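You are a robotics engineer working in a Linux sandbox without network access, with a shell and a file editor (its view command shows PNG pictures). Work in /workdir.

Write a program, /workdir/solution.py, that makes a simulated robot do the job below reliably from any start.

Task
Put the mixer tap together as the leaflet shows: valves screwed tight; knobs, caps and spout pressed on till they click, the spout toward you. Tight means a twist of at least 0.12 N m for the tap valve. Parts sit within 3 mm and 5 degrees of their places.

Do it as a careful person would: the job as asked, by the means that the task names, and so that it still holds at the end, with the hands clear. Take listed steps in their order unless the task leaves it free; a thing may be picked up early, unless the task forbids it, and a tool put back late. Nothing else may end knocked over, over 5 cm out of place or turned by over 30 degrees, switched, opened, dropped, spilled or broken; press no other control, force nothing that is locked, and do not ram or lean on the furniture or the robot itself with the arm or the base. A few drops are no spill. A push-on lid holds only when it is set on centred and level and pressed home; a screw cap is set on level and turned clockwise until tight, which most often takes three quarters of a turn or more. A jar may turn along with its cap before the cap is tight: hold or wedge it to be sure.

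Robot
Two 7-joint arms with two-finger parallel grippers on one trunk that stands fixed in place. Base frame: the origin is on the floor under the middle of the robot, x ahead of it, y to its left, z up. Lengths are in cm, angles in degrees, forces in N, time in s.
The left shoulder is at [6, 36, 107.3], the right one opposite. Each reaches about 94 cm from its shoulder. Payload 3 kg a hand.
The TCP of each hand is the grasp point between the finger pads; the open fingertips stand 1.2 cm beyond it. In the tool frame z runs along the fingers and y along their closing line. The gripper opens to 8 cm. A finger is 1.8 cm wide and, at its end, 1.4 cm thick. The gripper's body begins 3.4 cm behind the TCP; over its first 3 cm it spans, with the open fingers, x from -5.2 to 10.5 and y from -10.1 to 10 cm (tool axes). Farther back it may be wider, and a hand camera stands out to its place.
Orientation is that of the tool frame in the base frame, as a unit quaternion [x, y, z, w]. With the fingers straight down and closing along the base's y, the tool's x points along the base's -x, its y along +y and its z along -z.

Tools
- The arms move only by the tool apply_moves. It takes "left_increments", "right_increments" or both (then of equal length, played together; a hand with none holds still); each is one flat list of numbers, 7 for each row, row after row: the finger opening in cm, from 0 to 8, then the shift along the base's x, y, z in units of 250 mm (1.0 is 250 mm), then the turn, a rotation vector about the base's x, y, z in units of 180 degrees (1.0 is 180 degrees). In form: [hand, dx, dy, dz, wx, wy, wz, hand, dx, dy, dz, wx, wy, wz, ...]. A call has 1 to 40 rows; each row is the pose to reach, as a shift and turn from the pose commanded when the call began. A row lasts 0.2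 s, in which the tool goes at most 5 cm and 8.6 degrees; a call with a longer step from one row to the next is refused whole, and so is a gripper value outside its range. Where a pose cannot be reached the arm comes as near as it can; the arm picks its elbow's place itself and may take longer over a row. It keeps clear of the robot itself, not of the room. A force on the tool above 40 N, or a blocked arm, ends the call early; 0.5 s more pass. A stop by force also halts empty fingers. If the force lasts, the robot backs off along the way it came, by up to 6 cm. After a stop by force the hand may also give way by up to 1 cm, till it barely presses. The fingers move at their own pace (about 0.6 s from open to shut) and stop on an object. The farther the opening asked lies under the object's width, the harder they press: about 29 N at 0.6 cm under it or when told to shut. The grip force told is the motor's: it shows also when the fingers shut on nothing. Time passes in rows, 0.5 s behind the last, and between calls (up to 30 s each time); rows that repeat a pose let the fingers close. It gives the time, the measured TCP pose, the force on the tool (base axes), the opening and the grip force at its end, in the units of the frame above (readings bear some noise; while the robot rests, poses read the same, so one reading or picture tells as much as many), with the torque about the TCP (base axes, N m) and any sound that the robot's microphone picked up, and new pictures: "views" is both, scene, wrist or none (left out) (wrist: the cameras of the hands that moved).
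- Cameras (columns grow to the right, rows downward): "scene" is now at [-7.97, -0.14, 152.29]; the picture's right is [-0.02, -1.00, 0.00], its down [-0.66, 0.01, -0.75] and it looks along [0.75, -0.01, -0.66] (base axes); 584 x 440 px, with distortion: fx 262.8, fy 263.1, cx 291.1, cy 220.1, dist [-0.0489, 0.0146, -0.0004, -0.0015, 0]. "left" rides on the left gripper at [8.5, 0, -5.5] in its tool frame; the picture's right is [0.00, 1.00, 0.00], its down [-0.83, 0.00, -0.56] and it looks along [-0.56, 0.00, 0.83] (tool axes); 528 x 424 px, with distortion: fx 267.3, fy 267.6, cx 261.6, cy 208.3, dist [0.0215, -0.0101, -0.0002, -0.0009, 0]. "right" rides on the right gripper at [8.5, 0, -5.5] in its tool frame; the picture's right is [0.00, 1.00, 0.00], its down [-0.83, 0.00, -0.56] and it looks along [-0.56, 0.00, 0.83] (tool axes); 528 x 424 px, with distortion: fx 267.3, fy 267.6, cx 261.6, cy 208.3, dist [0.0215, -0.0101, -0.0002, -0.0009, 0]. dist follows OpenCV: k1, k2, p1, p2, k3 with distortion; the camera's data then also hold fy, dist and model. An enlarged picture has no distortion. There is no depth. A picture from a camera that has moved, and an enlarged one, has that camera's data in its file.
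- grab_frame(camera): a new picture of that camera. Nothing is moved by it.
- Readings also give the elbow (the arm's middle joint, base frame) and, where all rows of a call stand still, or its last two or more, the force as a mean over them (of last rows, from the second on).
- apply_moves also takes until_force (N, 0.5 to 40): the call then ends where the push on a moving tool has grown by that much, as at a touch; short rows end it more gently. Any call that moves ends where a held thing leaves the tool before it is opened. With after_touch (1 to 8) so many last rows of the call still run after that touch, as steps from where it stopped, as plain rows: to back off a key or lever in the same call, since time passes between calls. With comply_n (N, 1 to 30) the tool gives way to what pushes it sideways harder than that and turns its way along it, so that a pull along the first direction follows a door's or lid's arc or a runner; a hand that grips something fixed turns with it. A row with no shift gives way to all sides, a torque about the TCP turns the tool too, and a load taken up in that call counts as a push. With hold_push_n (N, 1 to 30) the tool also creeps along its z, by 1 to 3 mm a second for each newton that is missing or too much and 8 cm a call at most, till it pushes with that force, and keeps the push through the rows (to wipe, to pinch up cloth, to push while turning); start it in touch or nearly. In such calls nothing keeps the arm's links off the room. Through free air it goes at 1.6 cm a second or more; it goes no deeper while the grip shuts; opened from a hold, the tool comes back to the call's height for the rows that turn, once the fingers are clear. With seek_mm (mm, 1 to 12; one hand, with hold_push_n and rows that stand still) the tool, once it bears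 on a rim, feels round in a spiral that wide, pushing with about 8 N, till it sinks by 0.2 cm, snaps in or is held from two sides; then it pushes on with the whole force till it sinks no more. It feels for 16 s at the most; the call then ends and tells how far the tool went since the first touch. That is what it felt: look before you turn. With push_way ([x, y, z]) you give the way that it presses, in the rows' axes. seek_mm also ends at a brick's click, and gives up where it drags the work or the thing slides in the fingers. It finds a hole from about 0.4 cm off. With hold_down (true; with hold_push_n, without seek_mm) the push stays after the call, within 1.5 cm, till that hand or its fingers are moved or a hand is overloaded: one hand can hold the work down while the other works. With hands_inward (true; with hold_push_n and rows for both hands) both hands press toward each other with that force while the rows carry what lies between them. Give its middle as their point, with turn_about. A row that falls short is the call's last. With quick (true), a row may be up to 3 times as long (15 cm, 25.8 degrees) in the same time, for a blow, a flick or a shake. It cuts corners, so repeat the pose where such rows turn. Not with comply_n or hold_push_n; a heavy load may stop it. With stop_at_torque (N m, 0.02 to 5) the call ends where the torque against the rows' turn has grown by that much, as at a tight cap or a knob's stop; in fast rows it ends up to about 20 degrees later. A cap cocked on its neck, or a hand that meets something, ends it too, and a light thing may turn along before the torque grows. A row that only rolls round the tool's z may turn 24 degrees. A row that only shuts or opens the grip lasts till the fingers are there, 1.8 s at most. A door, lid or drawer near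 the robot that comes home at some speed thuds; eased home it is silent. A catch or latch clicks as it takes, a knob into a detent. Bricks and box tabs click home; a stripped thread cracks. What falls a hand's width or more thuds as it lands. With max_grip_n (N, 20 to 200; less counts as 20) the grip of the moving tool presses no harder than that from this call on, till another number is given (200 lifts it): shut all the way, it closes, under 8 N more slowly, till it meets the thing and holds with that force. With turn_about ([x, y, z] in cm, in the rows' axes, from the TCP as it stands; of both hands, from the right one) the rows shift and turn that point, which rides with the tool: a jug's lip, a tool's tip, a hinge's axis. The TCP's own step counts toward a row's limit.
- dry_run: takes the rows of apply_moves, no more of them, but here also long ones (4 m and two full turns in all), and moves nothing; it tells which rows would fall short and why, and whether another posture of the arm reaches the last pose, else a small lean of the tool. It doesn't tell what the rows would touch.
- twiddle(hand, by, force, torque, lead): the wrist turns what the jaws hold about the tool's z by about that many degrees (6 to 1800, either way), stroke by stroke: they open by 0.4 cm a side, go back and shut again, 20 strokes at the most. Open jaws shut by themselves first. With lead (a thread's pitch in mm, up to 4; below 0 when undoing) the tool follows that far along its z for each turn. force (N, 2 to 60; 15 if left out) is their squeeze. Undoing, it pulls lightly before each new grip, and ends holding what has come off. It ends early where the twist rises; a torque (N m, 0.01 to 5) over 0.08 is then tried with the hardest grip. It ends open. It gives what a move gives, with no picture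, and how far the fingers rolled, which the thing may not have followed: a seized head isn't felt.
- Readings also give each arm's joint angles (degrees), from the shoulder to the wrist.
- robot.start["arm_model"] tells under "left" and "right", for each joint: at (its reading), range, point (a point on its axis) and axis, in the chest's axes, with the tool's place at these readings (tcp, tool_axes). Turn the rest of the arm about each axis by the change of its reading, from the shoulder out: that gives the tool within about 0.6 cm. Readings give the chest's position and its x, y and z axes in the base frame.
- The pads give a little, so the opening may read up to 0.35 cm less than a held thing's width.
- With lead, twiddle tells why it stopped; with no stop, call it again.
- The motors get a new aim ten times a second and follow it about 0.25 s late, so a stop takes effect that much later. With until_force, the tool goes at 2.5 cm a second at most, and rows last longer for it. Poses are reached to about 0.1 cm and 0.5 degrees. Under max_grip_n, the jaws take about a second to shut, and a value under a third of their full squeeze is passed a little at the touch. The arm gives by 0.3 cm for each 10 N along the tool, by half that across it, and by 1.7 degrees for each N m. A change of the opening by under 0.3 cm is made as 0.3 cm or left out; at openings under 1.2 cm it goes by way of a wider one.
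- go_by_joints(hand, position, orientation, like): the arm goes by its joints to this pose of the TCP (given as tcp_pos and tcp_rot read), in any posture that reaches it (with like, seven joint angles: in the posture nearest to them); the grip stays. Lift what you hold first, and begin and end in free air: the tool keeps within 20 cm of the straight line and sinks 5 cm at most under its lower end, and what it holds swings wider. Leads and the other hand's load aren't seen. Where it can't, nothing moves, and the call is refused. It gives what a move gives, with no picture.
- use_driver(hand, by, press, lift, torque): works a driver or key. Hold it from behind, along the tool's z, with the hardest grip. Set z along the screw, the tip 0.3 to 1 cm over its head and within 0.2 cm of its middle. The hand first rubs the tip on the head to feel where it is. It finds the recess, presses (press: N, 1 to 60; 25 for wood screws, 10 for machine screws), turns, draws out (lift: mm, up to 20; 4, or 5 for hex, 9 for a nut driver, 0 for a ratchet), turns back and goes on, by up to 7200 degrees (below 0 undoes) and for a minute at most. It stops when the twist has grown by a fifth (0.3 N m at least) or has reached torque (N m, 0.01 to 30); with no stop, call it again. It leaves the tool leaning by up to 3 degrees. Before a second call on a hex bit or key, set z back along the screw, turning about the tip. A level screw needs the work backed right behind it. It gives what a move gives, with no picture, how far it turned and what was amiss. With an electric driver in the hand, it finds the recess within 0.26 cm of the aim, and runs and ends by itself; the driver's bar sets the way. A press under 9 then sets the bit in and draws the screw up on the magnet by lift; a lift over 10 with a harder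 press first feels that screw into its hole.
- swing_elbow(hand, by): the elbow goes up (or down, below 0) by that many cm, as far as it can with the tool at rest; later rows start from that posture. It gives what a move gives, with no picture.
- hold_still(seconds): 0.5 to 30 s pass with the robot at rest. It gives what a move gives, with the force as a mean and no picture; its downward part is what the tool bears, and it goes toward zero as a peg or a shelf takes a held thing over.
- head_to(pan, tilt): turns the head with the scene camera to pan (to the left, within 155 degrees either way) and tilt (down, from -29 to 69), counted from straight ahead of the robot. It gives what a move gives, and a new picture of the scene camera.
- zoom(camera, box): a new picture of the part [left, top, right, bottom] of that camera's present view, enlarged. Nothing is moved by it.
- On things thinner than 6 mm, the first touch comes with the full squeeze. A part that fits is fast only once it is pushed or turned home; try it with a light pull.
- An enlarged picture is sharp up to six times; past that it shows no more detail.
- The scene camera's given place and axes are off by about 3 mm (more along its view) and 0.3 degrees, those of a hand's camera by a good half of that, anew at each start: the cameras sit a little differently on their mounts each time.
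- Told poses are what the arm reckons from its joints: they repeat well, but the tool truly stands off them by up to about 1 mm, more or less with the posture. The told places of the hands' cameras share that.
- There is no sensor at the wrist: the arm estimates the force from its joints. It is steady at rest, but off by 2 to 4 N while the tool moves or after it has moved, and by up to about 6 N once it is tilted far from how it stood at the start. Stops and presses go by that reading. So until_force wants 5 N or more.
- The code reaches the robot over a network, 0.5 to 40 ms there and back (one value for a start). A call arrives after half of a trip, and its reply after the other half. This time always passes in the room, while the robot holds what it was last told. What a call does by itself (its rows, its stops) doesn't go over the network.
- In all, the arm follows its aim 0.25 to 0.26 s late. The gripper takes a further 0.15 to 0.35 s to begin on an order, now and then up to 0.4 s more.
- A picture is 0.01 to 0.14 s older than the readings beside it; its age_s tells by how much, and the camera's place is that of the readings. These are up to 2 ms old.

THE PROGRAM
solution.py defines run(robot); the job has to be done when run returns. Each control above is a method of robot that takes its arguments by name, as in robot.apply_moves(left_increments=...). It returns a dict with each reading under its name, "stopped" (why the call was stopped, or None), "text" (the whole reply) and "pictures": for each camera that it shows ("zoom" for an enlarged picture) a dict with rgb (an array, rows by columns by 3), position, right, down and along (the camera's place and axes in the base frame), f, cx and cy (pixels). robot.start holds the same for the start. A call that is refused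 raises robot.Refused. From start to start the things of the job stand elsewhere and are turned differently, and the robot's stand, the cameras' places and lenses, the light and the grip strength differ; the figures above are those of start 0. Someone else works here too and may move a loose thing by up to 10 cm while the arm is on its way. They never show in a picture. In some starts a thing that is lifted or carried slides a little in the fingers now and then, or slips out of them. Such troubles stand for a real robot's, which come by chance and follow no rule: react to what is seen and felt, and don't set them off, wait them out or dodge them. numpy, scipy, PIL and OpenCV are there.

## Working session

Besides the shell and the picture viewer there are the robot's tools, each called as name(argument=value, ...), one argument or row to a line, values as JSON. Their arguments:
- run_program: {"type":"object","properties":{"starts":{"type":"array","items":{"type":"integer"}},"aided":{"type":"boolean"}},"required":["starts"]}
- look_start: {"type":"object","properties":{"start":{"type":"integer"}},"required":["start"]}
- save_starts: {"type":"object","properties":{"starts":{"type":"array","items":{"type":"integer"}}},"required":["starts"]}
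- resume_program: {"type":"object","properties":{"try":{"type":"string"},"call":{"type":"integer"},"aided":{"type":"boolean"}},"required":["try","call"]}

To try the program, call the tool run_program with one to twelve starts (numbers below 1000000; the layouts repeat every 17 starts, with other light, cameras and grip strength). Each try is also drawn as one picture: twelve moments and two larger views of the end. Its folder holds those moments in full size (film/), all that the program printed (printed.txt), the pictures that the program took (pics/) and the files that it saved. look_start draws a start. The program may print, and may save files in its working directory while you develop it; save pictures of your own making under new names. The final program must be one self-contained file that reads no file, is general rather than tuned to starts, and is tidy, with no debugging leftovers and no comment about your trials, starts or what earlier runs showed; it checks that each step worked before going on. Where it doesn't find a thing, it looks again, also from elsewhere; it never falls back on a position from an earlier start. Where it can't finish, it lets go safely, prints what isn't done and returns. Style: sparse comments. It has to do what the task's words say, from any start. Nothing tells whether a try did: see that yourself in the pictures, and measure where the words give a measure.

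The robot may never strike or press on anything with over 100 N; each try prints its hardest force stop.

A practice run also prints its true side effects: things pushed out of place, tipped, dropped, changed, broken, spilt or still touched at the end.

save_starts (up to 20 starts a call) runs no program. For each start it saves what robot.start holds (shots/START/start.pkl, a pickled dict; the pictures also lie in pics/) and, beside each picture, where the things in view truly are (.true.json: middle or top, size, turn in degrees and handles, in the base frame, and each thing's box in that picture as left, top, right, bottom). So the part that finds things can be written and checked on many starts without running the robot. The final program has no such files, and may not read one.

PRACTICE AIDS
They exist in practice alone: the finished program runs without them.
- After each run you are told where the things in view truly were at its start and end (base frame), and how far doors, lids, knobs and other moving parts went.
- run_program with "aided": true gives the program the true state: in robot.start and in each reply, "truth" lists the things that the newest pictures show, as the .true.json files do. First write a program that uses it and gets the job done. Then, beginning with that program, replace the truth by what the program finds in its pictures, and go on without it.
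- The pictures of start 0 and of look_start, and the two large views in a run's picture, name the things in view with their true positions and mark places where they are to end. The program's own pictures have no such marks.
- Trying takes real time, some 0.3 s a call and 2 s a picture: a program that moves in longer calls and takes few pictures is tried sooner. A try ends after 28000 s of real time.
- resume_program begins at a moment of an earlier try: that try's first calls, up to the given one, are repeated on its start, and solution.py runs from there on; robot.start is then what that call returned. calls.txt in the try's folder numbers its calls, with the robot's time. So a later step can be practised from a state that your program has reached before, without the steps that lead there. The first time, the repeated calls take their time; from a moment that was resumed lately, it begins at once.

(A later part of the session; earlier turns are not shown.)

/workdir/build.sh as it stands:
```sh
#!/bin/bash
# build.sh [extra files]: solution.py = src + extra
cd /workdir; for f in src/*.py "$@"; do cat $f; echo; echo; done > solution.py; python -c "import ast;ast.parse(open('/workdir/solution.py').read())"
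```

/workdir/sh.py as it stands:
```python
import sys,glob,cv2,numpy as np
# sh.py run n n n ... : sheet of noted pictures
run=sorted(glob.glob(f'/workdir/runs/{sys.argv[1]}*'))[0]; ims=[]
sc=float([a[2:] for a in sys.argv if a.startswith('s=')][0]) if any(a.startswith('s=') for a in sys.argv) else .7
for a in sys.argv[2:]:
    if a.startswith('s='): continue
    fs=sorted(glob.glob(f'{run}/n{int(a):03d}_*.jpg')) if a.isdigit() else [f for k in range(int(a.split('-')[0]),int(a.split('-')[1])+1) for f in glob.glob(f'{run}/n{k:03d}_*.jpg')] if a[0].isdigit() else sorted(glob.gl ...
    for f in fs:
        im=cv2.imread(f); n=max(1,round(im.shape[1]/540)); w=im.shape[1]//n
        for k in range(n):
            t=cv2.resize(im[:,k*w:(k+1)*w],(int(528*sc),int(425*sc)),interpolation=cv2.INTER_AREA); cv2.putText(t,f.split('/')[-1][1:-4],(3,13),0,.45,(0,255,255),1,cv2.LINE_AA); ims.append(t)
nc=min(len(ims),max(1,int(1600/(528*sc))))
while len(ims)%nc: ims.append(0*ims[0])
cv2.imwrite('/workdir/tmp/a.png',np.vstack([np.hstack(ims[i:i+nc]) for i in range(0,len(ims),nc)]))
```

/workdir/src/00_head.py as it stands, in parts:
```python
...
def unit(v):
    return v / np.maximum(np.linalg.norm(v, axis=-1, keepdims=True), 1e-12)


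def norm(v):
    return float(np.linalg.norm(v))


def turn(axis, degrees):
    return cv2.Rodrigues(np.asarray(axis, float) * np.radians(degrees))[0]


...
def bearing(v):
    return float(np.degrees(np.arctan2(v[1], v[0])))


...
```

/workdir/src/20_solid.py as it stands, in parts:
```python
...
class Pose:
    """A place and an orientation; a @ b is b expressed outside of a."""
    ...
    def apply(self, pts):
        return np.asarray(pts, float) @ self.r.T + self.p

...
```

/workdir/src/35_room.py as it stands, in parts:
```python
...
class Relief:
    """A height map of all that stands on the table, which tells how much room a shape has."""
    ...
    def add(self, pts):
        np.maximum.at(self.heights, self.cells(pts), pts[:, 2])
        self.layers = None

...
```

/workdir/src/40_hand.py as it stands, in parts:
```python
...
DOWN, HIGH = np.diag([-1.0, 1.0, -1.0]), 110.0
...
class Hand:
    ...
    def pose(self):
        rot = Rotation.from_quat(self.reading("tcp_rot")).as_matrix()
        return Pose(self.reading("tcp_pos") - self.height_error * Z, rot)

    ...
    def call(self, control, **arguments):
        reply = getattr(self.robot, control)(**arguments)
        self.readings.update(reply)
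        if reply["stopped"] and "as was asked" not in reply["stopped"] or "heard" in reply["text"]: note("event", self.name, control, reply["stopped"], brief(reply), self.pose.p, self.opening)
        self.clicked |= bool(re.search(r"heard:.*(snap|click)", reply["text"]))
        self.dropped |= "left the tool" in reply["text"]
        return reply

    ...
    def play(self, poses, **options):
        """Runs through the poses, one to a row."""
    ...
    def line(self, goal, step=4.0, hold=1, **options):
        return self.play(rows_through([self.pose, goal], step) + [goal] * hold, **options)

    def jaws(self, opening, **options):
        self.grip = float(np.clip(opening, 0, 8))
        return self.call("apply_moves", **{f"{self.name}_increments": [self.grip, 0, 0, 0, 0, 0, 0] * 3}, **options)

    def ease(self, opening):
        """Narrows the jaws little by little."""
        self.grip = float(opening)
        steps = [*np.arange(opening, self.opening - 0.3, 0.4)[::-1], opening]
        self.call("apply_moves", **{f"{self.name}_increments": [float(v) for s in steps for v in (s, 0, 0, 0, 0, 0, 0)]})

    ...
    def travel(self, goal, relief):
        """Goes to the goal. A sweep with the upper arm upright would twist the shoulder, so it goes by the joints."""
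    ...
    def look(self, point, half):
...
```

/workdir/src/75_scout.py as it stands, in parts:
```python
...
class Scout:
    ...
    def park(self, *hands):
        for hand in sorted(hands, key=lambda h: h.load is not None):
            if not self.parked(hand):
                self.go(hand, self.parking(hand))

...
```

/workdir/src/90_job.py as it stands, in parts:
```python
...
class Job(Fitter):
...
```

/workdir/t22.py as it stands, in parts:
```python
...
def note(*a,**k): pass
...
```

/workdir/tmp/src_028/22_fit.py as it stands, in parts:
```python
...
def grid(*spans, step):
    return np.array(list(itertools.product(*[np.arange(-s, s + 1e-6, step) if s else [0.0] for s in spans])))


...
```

View /workdir/tmp/a.png

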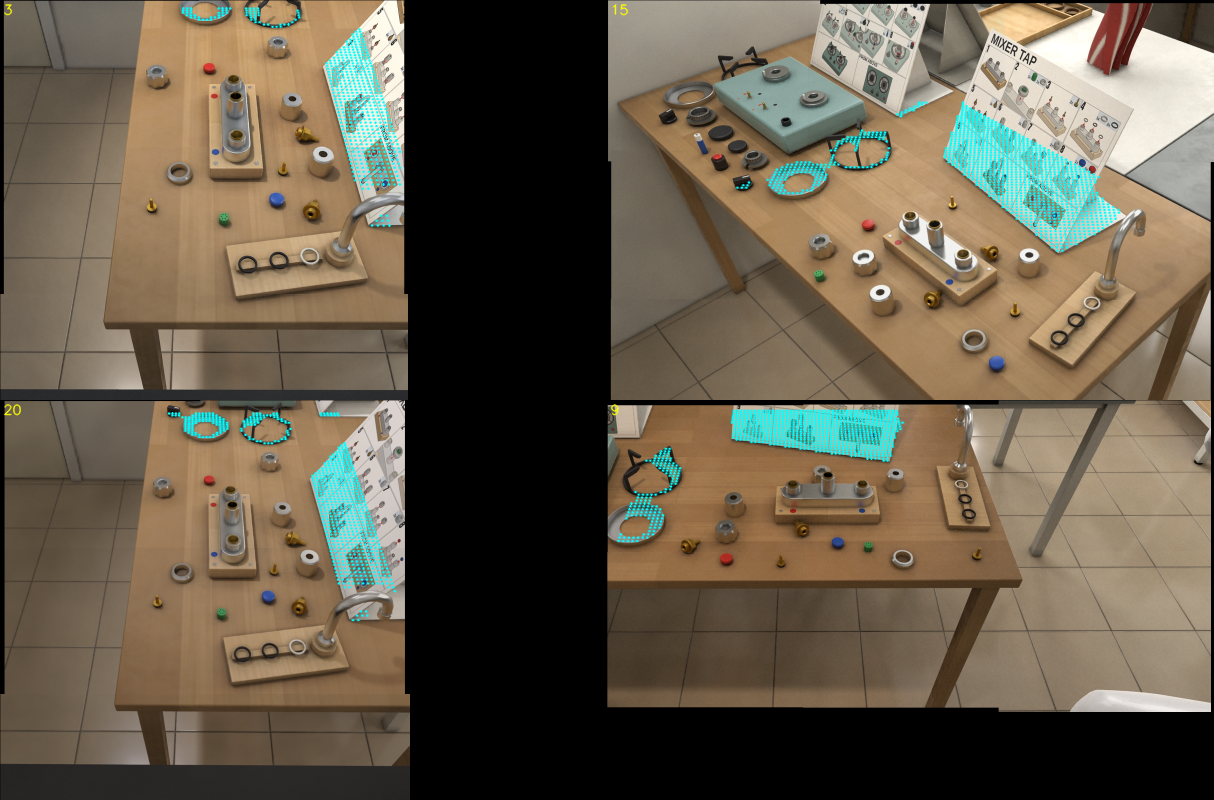

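run_program(
  starts=[34,35,36,37,39,43],
  aided=true,
)

```text
start 34: the program ran to its end; ended at 1159 s after 510 calls; force stops 0; side effects: none; picture: runs/039_start34/film.png
truly, at the start (base frame, cm): valve seal middle [70.4, -23.0, 76.4], turned 173.0 degrees; valve seal middle [75.4, -23.6, 76.4], turned 173.0 degrees; spout ring middle [80.4, -24.3, 76.4], turned 173.0 degrees; spout collar middle [64.7, 3.6, 74.6], turned 126.0 degrees; flow insert middle [58.4, -8.1, 74.8], turned 17.0 degrees; washer jumper middle [63.8, 12.3, 75.4], turned 37.0 degrees; valve shroud middle [85.7, 23.3, 76.1], turned 55.0 degrees; washer jumper middle [81.6, -10.1, 75.4], turned 25.0 degrees; valve shroud middle [86.2, 4.7, 76.1], turned 147.0 degrees; tap valve middle [64.1, -5.1, 75.1], turned 39.0 degrees; tap knob middle [72.8, 27.4, 75.5], turned 81.0 degrees; red index cap middle [90.0, 29.8, 74.8], turned 1.0 degrees; tap valve middle [69.9, -4.2, 75.1], turned -83.0 degrees; tap knob middle [64.4, 23.3, 75.5], turned -144.0 degrees; blue index cap middle [69.7, -11.2, 74.8], turned -70.0 degrees; swan-neck spout middle [89.6, -25.5, 83.1], turned 83.0 degrees
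truly, at the end (base frame, cm): spout ring middle [76.0, 5.0, 84.0], turned -167.0 degrees; spout collar middle [76.0, 5.0, 80.2], turned 126.0 degrees; flow insert middle [76.0, 5.0, 80.6], turned 32.0 degrees; washer jumper middle [76.0, 12.5, 81.6], turned 37.0 degrees; valve shroud middle [76.0, 12.6, 81.7], turned 85.0 degrees; washer jumper middle [76.0, -2.7, 81.6], turned 25.0 degrees; valve shroud middle [76.0, -2.6, 81.7], turned -165.0 degrees; tap valve middle [76.0, -2.6, 83.3], turned 103.0 degrees; tap knob middle [76.0, 12.6, 85.5], turned 66.0 degrees; red index cap middle [76.0, 12.6, 87.3], turned -13.0 degrees; tap valve middle [76.0, 12.6, 83.3], turned -90.0 degrees; tap knob middle [76.0, -2.6, 85.5], turned -159.0 degrees; blue index cap middle [76.0, -2.6, 87.3], turned -69.0 degrees; swan-neck spout middle [71.7, 5.0, 90.0], turned -90.0 degrees; igniter button cap middle [61.0, 65.6, 75.6], turned 180.0 degrees; hob knob middle [61.2, 55.2, 75.2], turned -110.0 degrees
Trying again: the valve seal doesn't sit right.
The tap is assembled.

start 35: the program ran to its end; ended at 922 s after 426 calls; force stops 0; side effects: none; picture: runs/039_start35/film.png
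truly, at the start (base frame, cm): valve seal middle [42.0, 0.1, 76.4], turned 130.0 degrees; valve seal middle [45.2, -3.8, 76.4], turned 130.0 degrees; spout ring middle [48.4, -7.6, 76.4], turned 130.0 degrees; spout collar middle [75.6, 37.1, 74.6], turned 81.0 degrees; flow insert middle [59.5, 28.4, 74.8], turned -46.0 degrees; washer jumper middle [48.4, 20.5, 75.4], turned 71.0 degrees; valve shroud middle [81.1, 21.7, 76.1], turned 27.0 degrees; washer jumper middle [45.9, 13.3, 75.4], turned 34.0 degrees; valve shroud middle [62.9, 4.8, 76.1], turned -102.0 degrees; tap valve middle [72.3, 13.2, 75.1], turned 175.0 degrees; tap knob middle [84.4, 30.6, 75.5], turned -158.0 degrees; red index cap middle [81.2, 43.6, 74.8], turned 61.0 degrees; tap valve middle [57.8, 34.7, 75.1], turned 139.0 degrees; tap knob middle [76.2, 51.5, 75.5], turned -109.0 degrees; blue index cap middle [36.2, 7.2, 74.8], turned 101.0 degrees; swan-neck spout middle [54.4, -14.7, 83.1], turned 40.0 degrees
truly, at the end (base frame, cm): spout ring middle [64.4, 20.5, 84.0], turned -127.0 degrees; spout collar middle [64.4, 20.5, 80.2], turned 66.0 degrees; flow insert middle [64.4, 20.5, 80.6], turned -46.0 degrees; washer jumper middle [58.9, 15.1, 81.6], turned 71.0 degrees; valve shroud middle [59.0, 15.1, 81.7], turned -4.0 degrees; washer jumper middle [69.6, 25.9, 81.6], turned 49.0 degrees; valve shroud middle [69.7, 25.9, 81.7], turned -72.0 degrees; tap valve middle [69.7, 25.9, 83.3], turned -90.0 degrees; tap knob middle [59.0, 15.1, 85.6], turned -128.0 degrees; red index cap middle [69.7, 25.9, 87.3], turned 45.0 degrees; tap valve middle [59.0, 15.1, 83.3], turned 142.0 degrees; tap knob middle [69.7, 25.9, 85.5], turned -79.0 degrees; blue index cap middle [59.0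, 15.1, 87.3], turned 117.0 degrees; swan-neck spout middle [61.3, 23.5, 90.0], turned -135.0 degrees; leaflet middle [70.8, -58.1, 87.3], turned 45.0 degrees
The tap is assembled.

start 36: the program ran to its end; ended at 1117 s after 493 calls; force stops 0; side effects: none; picture: runs/039_start36/film.png
truly, at the start (base frame, cm): valve seal middle [64.2, -21.8, 76.4], turned -173.0 degrees; valve seal middle [69.1, -21.2, 76.4], turned -173.0 degrees; spout ring middle [74.1, -20.7, 76.4], turned -173.0 degrees; spout collar middle [62.9, 4.1, 74.6], turned 173.0 degrees; flow insert middle [57.4, 9.0, 74.8], turned -22.0 degrees; washer jumper middle [63.1, 20.1, 75.4], turned -178.0 degrees; valve shroud middle [85.4, 24.2, 76.1], turned 155.0 degrees; washer jumper middle [61.4, -9.8, 75.4], turned 179.0 degrees; valve shroud middle [64.7, -4.1, 76.1], turned -80.0 degrees; tap valve middle [66.2, 13.4, 75.1], turned 180.0 degrees; tap knob middle [84.2, 39.4, 75.5], turned 173.0 degrees; red index cap middle [74.1, 29.4, 74.8], turned 27.0 degrees; tap valve middle [73.0, -8.0, 75.1], turned -13.0 degrees; tap knob middle [67.1, 35.4, 75.5], turned -85.0 degrees; blue index cap middle [87.7, -5.4, 74.8], turned -157.0 degrees; swan-neck spout middle [83.3, -19.6, 83.1], turned 97.0 degrees
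truly, at the end (base frame, cm): valve seal middle [76.0, 17.6, 81.6], turned -135.0 degrees; valve seal middle [76.0, 2.4, 81.6], turned -135.0 degrees; spout ring middle [76.0, 10.0, 84.0], turned -132.0 degrees; spout collar middle [76.1, 9.9, 80.2], turned -173.0 degrees; flow insert middle [75.9, 10.0, 80.6], turned -5.0 degrees; washer jumper middle [76.0, 17.6, 81.6], turned -178.0 degrees; valve shroud middle [75.9, 2.4, 81.7], turned 109.0 degrees; washer jumper middle [76.0, 2.4, 81.6], turned -151.0 degrees; valve shroud middle [76.0, 17.5, 81.7], turned -20.0 degrees; tap valve middle [76.0, 17.6, 83.3], turned 16.0 degrees; tap knob middle [76.0, 2.4, 85.5], turned 159.0 degrees; red index cap middle [76.0, 17.6, 87.3], turned 11.0 degrees; tap valve middle [76.0, 2.4, 83.3], turned 151.0 degrees; tap knob middle [76.0, 17.6, 85.5], turned -100.0 degrees; blue index cap middle [76.0, 2.4, 87.3], turned 166.0 degrees; swan-neck spout middle [71.7, 10.0, 90.0], turned -91.0 degrees
Trying again: the tap valve slipped out of the hand.
The tap is assembled.

start 37: the program ran to its end; ended at 1041 s after 460 calls; force stops 0; side effects: none; picture: runs/039_start37/film.png
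truly, at the start (base frame, cm): valve seal middle [34.4, -7.0, 76.4], turned 98.0 degrees; valve seal middle [35.1, -12.0, 76.4], turned 98.0 degrees; spout ring middle [35.8, -16.9, 76.4], turned 98.0 degrees; spout collar middle [54.4, 4.4, 74.6], turned -101.0 degrees; flow insert middle [44.0, -3.6, 74.8], turned -95.0 degrees; washer jumper middle [46.7, 8.9, 75.4], turned -101.0 degrees; valve shroud middle [70.6, -17.8, 76.1], turned 30.0 degrees; washer jumper middle [55.0, -14.8, 75.4], turned -48.0 degrees; valve shroud middle [55.9, -21.7, 76.1], turned -100.0 degrees; tap valve middle [63.5, -20.3, 75.1], turned -103.0 degrees; tap knob middle [90.7, -16.9, 75.5], turned -125.0 degrees; red index cap middle [84.1, -1.4, 74.8], turned -137.0 degrees; tap valve middle [46.3, -19.1, 75.1], turned -23.0 degrees; tap knob middle [80.5, 9.9, 75.5], turned 57.0 degrees; blue index cap middle [48.1, -12.9, 74.8], turned -60.0 degrees; swan-neck spout middle [37.2, -26.1, 83.1], turned 8.0 degrees
truly, at the end (base frame, cm): spout ring middle [65.0, -6.0, 84.0], turned 152.0 degrees; spout collar middle [65.1, -6.0, 80.2], turned -101.0 degrees; valve shroud middle [72.7, -6.0, 81.7], turned 45.0 degrees; valve shroud middle [57.5, -6.0, 81.7], turned -70.0 degrees; tap knob middle [57.4, -6.0, 85.5], turned -125.0 degrees; red index cap middle [72.6, -6.0, 87.3], turned 145.0 degrees; tap knob middle [72.6, -6.0, 85.6], turned 72.0 degrees; blue index cap middle [57.4, -6.0, 87.4], turned -75.0 degrees; swan-neck spout middle [65.0, -1.7, 90.0], turned -180.0 degrees; leaflet middle [14.0, -66.1, 87.3], turned 0.0 degrees; leaflet middle [64.4, -37.0, 87.3], turned -178.0 degrees
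The tap is assembled.

start 39: the program ran to its end; ended at 1298 s after 548 calls; force stops 0; side effects: none; picture: runs/039_start39/film.png
truly, at the start (base frame, cm): valve seal middle [72.2, -17.1, 76.4], turned 165.0 degrees; valve seal middle [77.0, -18.4, 76.4], turned 165.0 degrees; spout ring middle [81.8, -19.6, 76.4], turned 165.0 degrees; spout collar middle [66.0, 12.5, 74.6], turned 93.0 degrees; flow insert middle [88.0, 26.0, 74.8], turned 102.0 degrees; washer jumper middle [61.9, -7.9, 75.4], turned -129.0 degrees; valve shroud middle [85.7, 33.6, 76.1], turned 57.0 degrees; washer jumper middle [64.2, -22.4, 75.4], turned 102.0 degrees; valve shroud middle [62.9, -14.2, 76.1], turned -141.0 degrees; tap valve middle [64.7, 33.4, 75.1], turned 57.0 degrees; tap knob middle [83.1, 10.6, 75.5], turned 59.0 degrees; red index cap middle [62.8, 19.4, 74.8], turned -121.0 degrees; tap valve middle [65.7, -2.1, 75.1], turned 102.0 degrees; tap knob middle [58.9, 45.6, 75.5], turned 153.0 degrees; blue index cap middle [61.1, 3.0, 74.8], turned 96.0 degrees; swan-neck spout middle [90.8, -22.0, 83.1], turned 75.0 degrees
truly, at the end (base frame, cm): valve seal middle [76.0, -2.6, 81.6], turned 136.0 degrees; valve seal middle [76.0, 12.6, 81.6], turned -103.0 degrees; spout ring middle [76.0, 5.0, 84.0], turned -147.0 degrees; spout collar middle [76.0, 4.9, 80.2], turned 93.0 degrees; flow insert middle [76.0, 5.0, 80.6], turned 88.0 degrees; washer jumper middle [76.0, 12.6, 81.6], turned -99.0 degrees; valve shroud middle [76.0, -2.6, 81.7], turned 57.0 degrees; valve shroud middle [76.0, 12.6, 81.7], turned -156.0 degrees; tap valve middle [76.0, 12.6, 83.3], turned -148.0 degrees; tap knob middle [76.0, 12.6, 85.5],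 turned 104.0 degrees; red index cap middle [76.0, 12.6, 87.4], turned -135.0 degrees; tap valve middle [76.0, -2.6, 83.3], turned 104.0 degrees; tap knob middle [76.0, -2.6, 85.5], turned 78.0 degrees; blue index cap middle [76.0, -2.6, 87.3], turned 82.0 degrees; swan-neck spout middle [71.7, 5.0, 90.0], turned -90.0 degrees; igniter button cap middle [61.0, 65.6, 75.6], turned 180.0 degrees
Trying again: the tap valve slipped out of the hand.
Trying again: the tap knob slipped out of the hand.
The tap is assembled.

start 43: the program ran to its end; ended at 1429 s after 580 calls; force stops 0; side effects: mixer seal blue is still touched; picture: runs/039_start43/film.png
truly, at the start (base frame, cm): valve seal middle [71.8, -36.2, 76.4], turned 177.0 degrees; valve seal middle [76.8, -36.4, 76.4], turned 177.0 degrees; spout ring middle [81.8, -36.7, 76.4], turned 177.0 degrees; spout collar middle [60.1, -20.3, 74.6], turned 59.0 degrees; flow insert middle [63.4, -13.4, 74.8], turned -61.0 degrees; washer jumper middle [59.2, 4.9, 75.4], turned 29.0 degrees; valve shroud middle [75.4, 15.9, 76.1], turned -143.0 degrees; washer jumper middle [61.0, -35.9, 75.4], turned 126.0 degrees; valve shroud middle [83.8, -21.3, 76.1], turned -160.0 degrees; tap valve middle [64.1, 24.0, 75.1], turned -35.0 degrees; tap knob middle [86.3, -4.1, 75.5], turned 67.0 degrees; red index cap middle [60.0, 16.2, 74.8], turned -169.0 degrees; tap valve middle [69.1, 1.1, 75.3], turned 32.0 degrees; tap knob middle [67.4, 16.9, 75.5], turned 72.0 degrees; blue index cap middle [64.6, -7.0, 74.8], turned 86.0 degrees; swan-neck spout middle [91.1, -37.1, 83.1], turned 87.0 degrees
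truly, at the end (base frame, cm): valve seal middle [71.8, -36.3, 76.4], turned 178.0 degrees; valve seal middle [38.1, -57.7, 110.3], turned 144.0 degrees; spout ring middle [81.8, -36.7, 76.4], turned 177.0 degrees; spout collar middle [76.1, -5.0, 80.2], turned 59.0 degrees; flow insert middle [75.9, -5.0, 80.6], turned -33.0 degrees; washer jumper middle [76.1, 2.6, 81.6], turned 30.0 degrees; valve shroud middle [75.4, 15.9, 76.1], turned -143.0 degrees; valve shroud middle [83.8, -21.3, 76.1], turned -160.0 degrees; tap valve middle [60.9, 25.0, 75.1], turned 46.0 degrees; tap knob middle [62.5, -29.0, 75.5], turned 60.0 degrees; red index cap middle [60.0, 16.2, 74.8], turned -169.0 degrees; tap valve middle [83.5, 21.1, 75.1], turned 92.0 degrees; tap knob middle [67.4, 16.9, 75.5], turned 72.0 degrees; blue index cap middle [64.6, -7.0, 74.8], turned 86.0 degrees; swan-neck spout middle [91.1, -37.1, 83.1], turned 87.0 degrees; battery middle [61.0, 64.2, 76.5], turned -180.0 degrees
Trying again: the valve seal isn't on its post.
Trying again: the valve seal can't be found.
Trying again: the valve seal can't be found.
Trying again: the valve seal can't be found.
Trying again: the valve seal can't be found.
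Stopped: the valve seal can't be found.
Not fitted: valve seal, valve seal, spout ring, tap valve, tap valve, valve shroud, valve shroud, tap knob, tap knob, red index cap, blue index cap, swan-neck spout.
```

```bash
cd /workdir; python an.py 039 | cut -c1-220 | head -70; echo; grep -n -E "seal|TROUBLE" runs/039_start43/notes.txt | cut -c1-240 | head -30
```

```text
039_start34 left', 0.0, False) q=[-1, 2] mb=555 t=1095 real=1080 cpu=217
  30 feel right 0.0 0.25 -0.06 [-0.8 0.6 5.3] 73.92
  35 feel left 0.0 0.25 0.01 [-1.6 1. 2.7] 74.0
  41 aside tap valve 41.54
  46 replan 0.25 0.5
  49 aside tap valve 42.31
  116 seated True False True
  117 nudge [-0.27 -0.33 0.29] 0.87
  131 in [] [0.00 -0.01 0.45] 0.46 [-0.2 -0.1 0.9] TRUE d[-0.19 -0.28 0.34] tilt 10
  133 seated True False True
  134 nudge [-0.57 -0.26 0.30] 0.44
  136 seated True False True
  137 nudge [-0.71 -0.38 0.45] 0.23
  141 seated True False True
  142 nudge [-0.72 -0.44 0.45] 0.21
  143 TROUBLE the valve seal doesn't sit right
  294 rack 0.18 0.36
  314 after swan-neck spout 0.44 1.0 [-0.08 -0.05 -1.96] [-0.01 0. 1.] TRUE d[0.25 0.15 0.38] tilt 0
039_start35 ('left', 0.0, False) q=[-6, 0] mb=658 t=871 real=854 cpu=128
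  28 feel right 0.0 0.25 0.11 [-1.7 -3. 5.6] 74.06
  33 feel left 0.0 0.25 0.05 [-3.7 2.8 6.3] 74.0
  39 aside tap valve 31.11
  114 replan 0.25 0.5
  250 rack 0.19 0.52
039_start36 'left', 0.0, False) q=[0, 6] mb=555 t=1053 real=1016 cpu=201
  30 feel right 0.0 0.25 0.00 [-2. -2.1 7.4] 74.04
  35 feel left 0.0 0.25 -0.00 [-1.6 1.9 4.7] 74.03
  41 aside tap valve 32.27
  46 aside blue index cap 19.15
  141 event right apply_moves stopped in row 11 (right hand): the held thing left the tool ['heard: thud', 'stopped in row 11 (right hand): the held thi
  142 travel ['heard: thud', 'stopped in row 11 (right hand): the held thing left the tool'] [2.79 -2.16 -2.03] [12.9 51. 31.9 84.2 16.9 35.9 -132.9]
  143 TROUBLE the tap valve slipped out of the hand
  154 fallen tap valve 0.38 [62.50 22.48 75.12] 108.22 TRUE d[-0. -0.09 -0.03] tilt 108
039_start37 'right', 0.0, False) q=[0, 29] mb=567 t=986 real=938 cpu=165
  30 feel right 0.0 0.25 0.03 [-1.8 2. 3.1] 74.01
  35 feel left 0.0 0.25 0.02 [-1.9 1.4 3.6] 74.0
  41 aside tap valve 35.73
  49 aside red index cap 13.58
  165 plan tap valve 25.48 ('right', 108.0, False) t=597
  281 rack 0.19 0.39
039_start39 left', 0.0, False) q=[0, -7] mb=644 t=1235 real=1283 cpu=278
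  27 feel right 0.0 0.25 0.04 [-2.5 0.7 2.9] 73.98
  32 feel left 0.0 0.25 0.07 [-3.7 0.9 7.8] 74.01
  40 aside tap valve 34.33
  44 event left apply_moves stopped in row 5 (left hand): the held thing left the tool [66.85 1.28 82.28] 0.0
  45 travel ['stopped in row 5 (left hand): the held thing left the tool'] [-3.12 -23.20 4.07] [34.4 45. -5.8 89.2 6.9 46.6 46.5]
  46 TROUBLE the tap valve slipped out of the hand
  51 fallen tap valve 0.34 [65.68 -1.78 75.16] 108.02 TRUE d[-0.08 -0.12 -0.06] tilt 108
  56 aside tap knob 20.76
  196 plan tap valve 33.22 ('left', 108.05, True) t=707
  251 event left apply_moves stopped in row 3 (left hand): the held thing left the tool [61.16 8.06 79.09] 3.46
  252 TROUBLE the tap knob slipped out of the hand
  257 fallen tap knob 0.55 [60.83 8.07 75.61] 0.0 TRUE d[-0.13 -0.07 -0.11] tilt 0
  268 event left apply_moves stopped in row 3 (left hand): it sank and bears again, or is held from two sides ['the left tool went since the first touch
039_start43  ('right', 0.0, False) q=[0, 5] mb=628 t=371 real=408 cpu=99
  30 feel right 0.0 0.25 -0.09 [-2.1 -1. 1.7] 73.99
  35 feel left 0.0 0.25 -0.02 [-3.9 -1.2 5.9] 74.06
  41 aside tap valve 33.41
  48 aside tap valve 33.35
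  49 sight tap valve 0.27 [66.87 -0.03 75.84] [-0.21 -0.00 0.00] [0.86 0.39 -0.31] TRUE d[0.28 0.25 0.16] tilt 98
  56 aside tap knob 21.60
  123 after valve seal 0.31 0.0 [-0.04 -0.04 -0.07] [0.00 0.02 1.] TRUE d[-0.1 0.15 7.77] tilt 2
  124 after valve seal 0.28 0.0 [0.01 -0.00 -0.12] [-0.01 0.01 1.] TRUE d[-0.94 -0.39 14.52] tilt 2
  125 TROUBLE the valve seal isn't on its post
  128 after valve seal 0.31 0.00 [0.06 0.04 -0.12] [0.01 0.04 0.99] TRUE d[-1.05 -0.43 14.62] tilt 2
  134 fallen valve seal 0.38 [71.87 -36.35 76.61] 0.58 TRUE d[-0.08 0.05 -0.21] tilt 0
  137 fallen valve seal 0.50 [71.86 -36.35 76.61] 0.0 TRUE d[-0.06 0.06 -0.22] tilt 0
  143 fallen valve seal 0.39 [71.89 -36.38 76.57] 0.0 TRUE d[-0.09 0.09 -0.17] tilt 0
  159 TROUBLE the valve seal can't be found
  162 after valve seal 0.30 0.00 [-0.07 -0.07 0.18] [0.04 -0.11 0.99] TRUE d[-0.83 -0.17 14.21] tilt 2

21:21 found valve seal 0.575 [ 76.831 -36.31   76.282] [ 0. -0.  1.]
24:24 found valve seal 0.471 [ 71.856 -36.085  76.283] [ 0. -0.  1.]
115:115 plan valve seal 3.753 ('right', 0.0, False) q=[0, 5] mb=628 t=371 real=408 cpu=99
116:116 sight valve seal 0.51 [ 76.914 -36.416  76.316] [ 0.083 -0.106  0.033] [-0. -0.  1.] TRUE d[-0.11  0.02 -0.12] tilt 0
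120:120 held valve seal 1.64 [-0.007  0.     1.039] 0.091 [-0.447  0.004  1.038] [-0.012  0.001 -1.   ] 0.156 [0.08  0.001 0.111] [-0.413 -0.004 -0.911] TRUE d[-0.36 -0.29  0.12] tilt 1 x [-0.707 -0.707 -0.001]
123:123 after valve seal 0.31 0.0 [-0.04  -0.047 -0.077] [0.002 0.026 1.   ] TRUE d[-0.1   0.15  7.77] tilt 2
124:124 after valve seal 0.288 0.0 [ 0.01  -0.005 -0.127] [-0.017  0.01   1.   ] TRUE d[-0.94 -0.39 14.52] tilt 2
125:125 TROUBLE the valve seal isn't on its post
126:126 hunt [76.99   3.968 74.084] ['valve seal']
127:127 hunt [74.98  -6.03  74.084] ['valve seal']
128:128 after valve seal 0.315 0.004 [ 0.062  0.049 -0.129] [0.01  0.048 0.999] TRUE d[-1.05 -0.43 14.62] tilt 2
131:131 maybe valve seal 0.536 [ 74.207 -37.3    74.287] [-0.  0.  1.]
134:134 fallen valve seal 0.386 [ 71.876 -36.35   76.614] 0.588 TRUE d[-0.08  0.05 -0.21] tilt 0
135:135 hunt [ 80.951 -36.035  74.084] ['valve seal']
136:136 maybe valve seal 0.419 [ 70.789 -36.248  74.283] [0. 0. 1.]
137:137 fallen valve seal 0.502 [ 71.865 -36.358  76.618] 0.0 TRUE d[-0.06  0.06 -0.22] tilt 0
138:138 hunt [76.984 -2.032 74.084] ['valve seal']
139:139 hunt [76.996  9.968 74.084] ['valve seal']
140:140 hunt [ 76.972 -14.032  74.084] ['valve seal']
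141:141 hunt [ 62.957 -30.018  74.084] ['valve seal']
142:142 maybe valve seal 0.476 [ 72.669 -36.98   74.284] [-0. -0.  1.]
143:143 fallen valve seal 0.397 [ 71.891 -36.386  76.573] 0.0 TRUE d[-0.09  0.09 -0.17] tilt 0
144:144 hunt [72.988  1.972 74.084] ['valve seal']
145:145 hunt [61.006 19.984 74.084] ['valve seal']
146:146 hunt [ 96.947 -40.051  74.084] ['valve seal']
147:147 hunt [78.982 -4.034 74.084] ['valve seal']
152:152 hunt [85.006 19.961 74.084] ['valve seal']
153:153 hunt [ 72.976 -10.028  74.084] ['valve seal']
158:158 hunt [94.984 -2.049 74.084] ['valve seal']
159:159 TROUBLE the valve seal can't be found
```

```bash
cd /workdir && sed -n 115,125p runs/039_start43/notes.txt | cut -c1-240; python sh.py 039_start43 116 120 121 123 124 s=1
```

```text
115 plan valve seal 3.753 ('right', 0.0, False) q=[0, 5] mb=628 t=371 real=408 cpu=99
116 sight valve seal 0.51 [ 76.914 -36.416  76.316] [ 0.083 -0.106  0.033] [-0. -0.  1.] TRUE d[-0.11  0.02 -0.12] tilt 0
117 down [-0.004 -0.044 -0.051] 1.0 [-0.5 -0.1 -1.1] False
118 grip 1.57 3.02 32.8
119 onward fit 0.414
120 held valve seal 1.64 [-0.007  0.     1.039] 0.091 [-0.447  0.004  1.038] [-0.012  0.001 -1.   ] 0.156 [0.08  0.001 0.111] [-0.413 -0.004 -0.911] TRUE d[-0.36 -0.29  0.12] tilt 1 x [-0.707 -0.707 -0.001]
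121 mark 0.558 [ 0.049  0.024 -0.022]
122 in [] [-0.008  0.036  0.511] 0.527 [-0.3  0.5 -2. ] TRUE d[-0.13  0.07  0.08] tilt 2
123 after valve seal 0.31 0.0 [-0.04  -0.047 -0.077] [0.002 0.026 1.   ] TRUE d[-0.1   0.15  7.77] tilt 2
124 after valve seal 0.288 0.0 [ 0.01  -0.005 -0.127] [-0.017  0.01   1.   ] TRUE d[-0.94 -0.39 14.52] tilt 2
125 TROUBLE the valve seal isn't on its post
```

View /workdir/tmp/a.png

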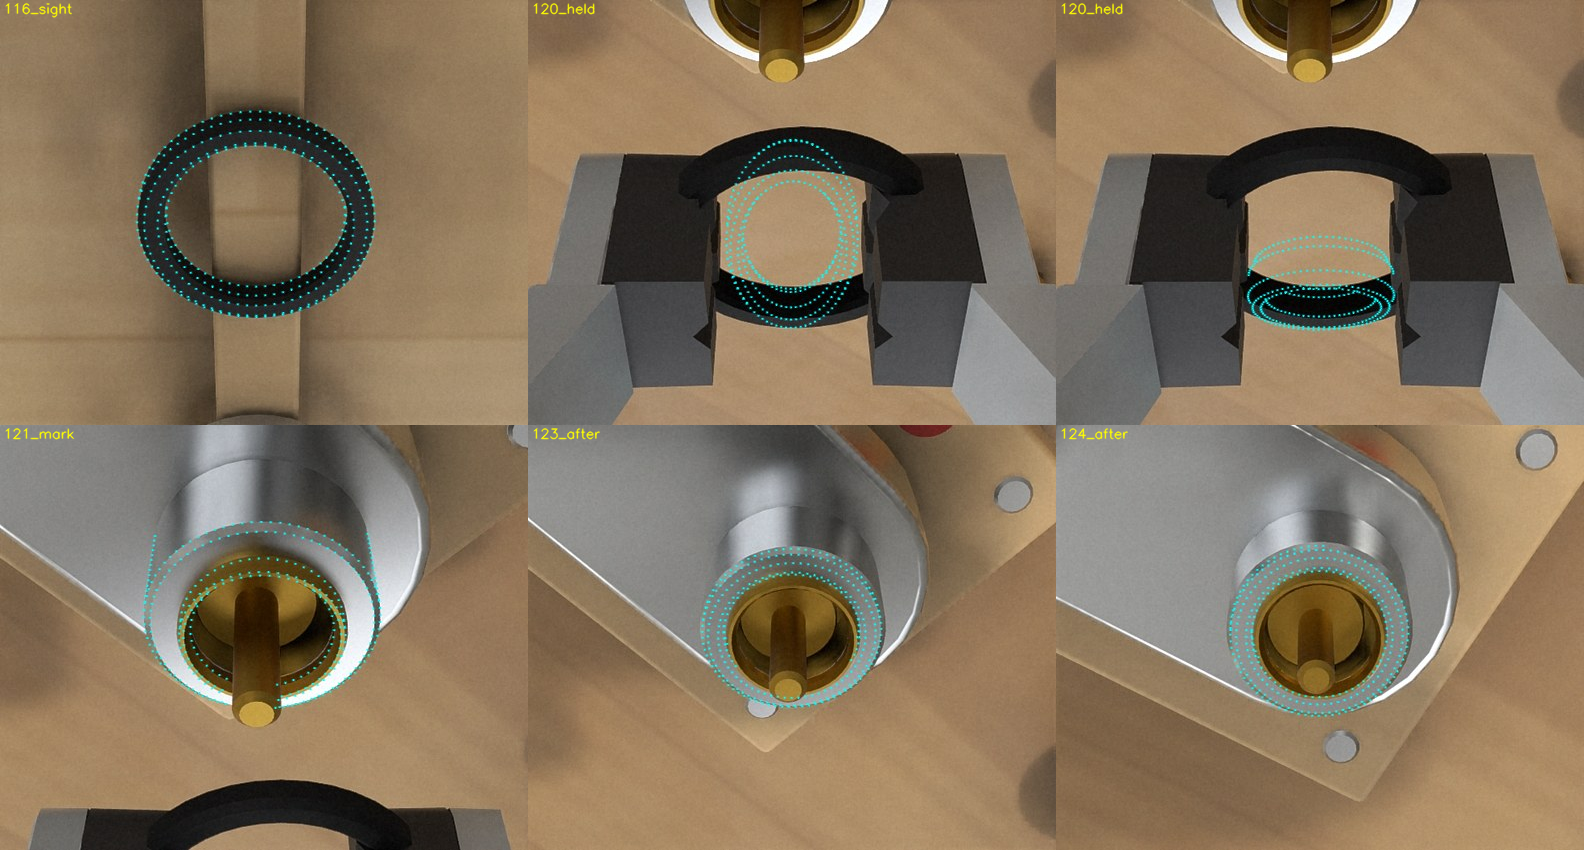

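```bash
cd /workdir && cat > x10.py <<'E'
def run(robot):
    job = Job(robot); rng = np.random.default_rng(int(abs(robot.start['left_tcp_pos'][1]) * 100))
    job.park(*job.hands)
    hand = job.hands[1]; hand.call('head_to', pan=-15, tilt=48)
    def seals(): return [t for t in hand.readings['truth'] if t['name'] == 'valve seal']
    S = [np.array(t['centre']) for t in seals()]
    along = unit((S[0] - S[1]) * [1, 1, 0]); along *= np.sign(along @ (S[0] * [1, 1, 0] - [0, -36, 0]))
    for home in S:
        rot = turn(Z, bearing(along)) @ DOWN
        def state():
            t = min(seals(), key=lambda t: norm(t['centre'] - home)); return np.array(t['centre']), min(t['tilt'], 180 - t['tilt'])
        hand.grip = 4.32
        relief = Relief(74); relief.add(np.array([t['centre'] + d for t in hand.readings['truth'] if 'spout' in t['name'] and 'swan' in t['name'] for d in grid(5, 5, 0, step=.3) + 9 * Z]))
        hand.travel(Pose(home + 8 * Z, rot), relief); hand.look(home, 9)
        for n in range(48):
            c, tilt = state()
            if tilt > 8 or abs(c[2] - home[2]) > .2: note('BAD', c - home, tilt); break
            mode = rng.choice(list('ABDE')); side = np.cross(Z, along)
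            off = rng.normal(0, [.06, .06]); depth = rng.uniform(-0.25, 0.0); yaw = rng.uniform(-5, 5)
            p = home + along * np.clip((c - home) @ along + off[0], -.8, .8) + side * off[1]; p[2] = 76.2 + depth + 1.2
            tool = Pose(p, turn(Z, yaw) @ rot)
            hand.grip = 4.32
            hand.play([tool + h * Z for h in (2, 2, 1, .5, .25, .1, 0, 0)]); z = hand.pose.p[2] - 77.4; lat = (hand.pose.p - c) @ side
            mid = ''
            if mode == 'B': hand.jaws(0, max_grip_n=20); hand.jaws(0, max_grip_n=200)
            else:
                if mode != 'A': hand.ease({'D': 2.6, 'E': 1.8}[mode]); mid = state()[1]
                hand.jaws(0); hand.jaws(0)
            o = hand.opening; c1, t1 = state()
            hand.line(hand.pose + 1 * Z); c2, t2 = state(); o2 = hand.opening
            note('T', mode, 'z', z, 'lat', lat, 'yaw', yaw, 'open', o, o2, 'mid', mid, 'tilt', t1, t2, 'lift', c2[2] - c1[2], 'along', (c2 - hand.pose.p) @ along, 'dz', c2[2] - hand.pose.p[2] + 1.2)
            if not 1.15 < o < 1.4:
                v = hand.look(hand.pose.apply(Z), 2.5); note('odd', pics=[(v,)])
            hand.line(hand.pose + (home[2] + .03 - c2[2]) * Z + along * -((c2 - home) @ along) * .7)
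            for op in (2.2, 2.8, 3.7): hand.jaws(op)
            hand.grip = 4.32; hand.line(hand.pose + 2 * Z)
        hand.line(hand.pose + 8 * Z)
E
./build.sh x10.py
```

```text
(no output)
```

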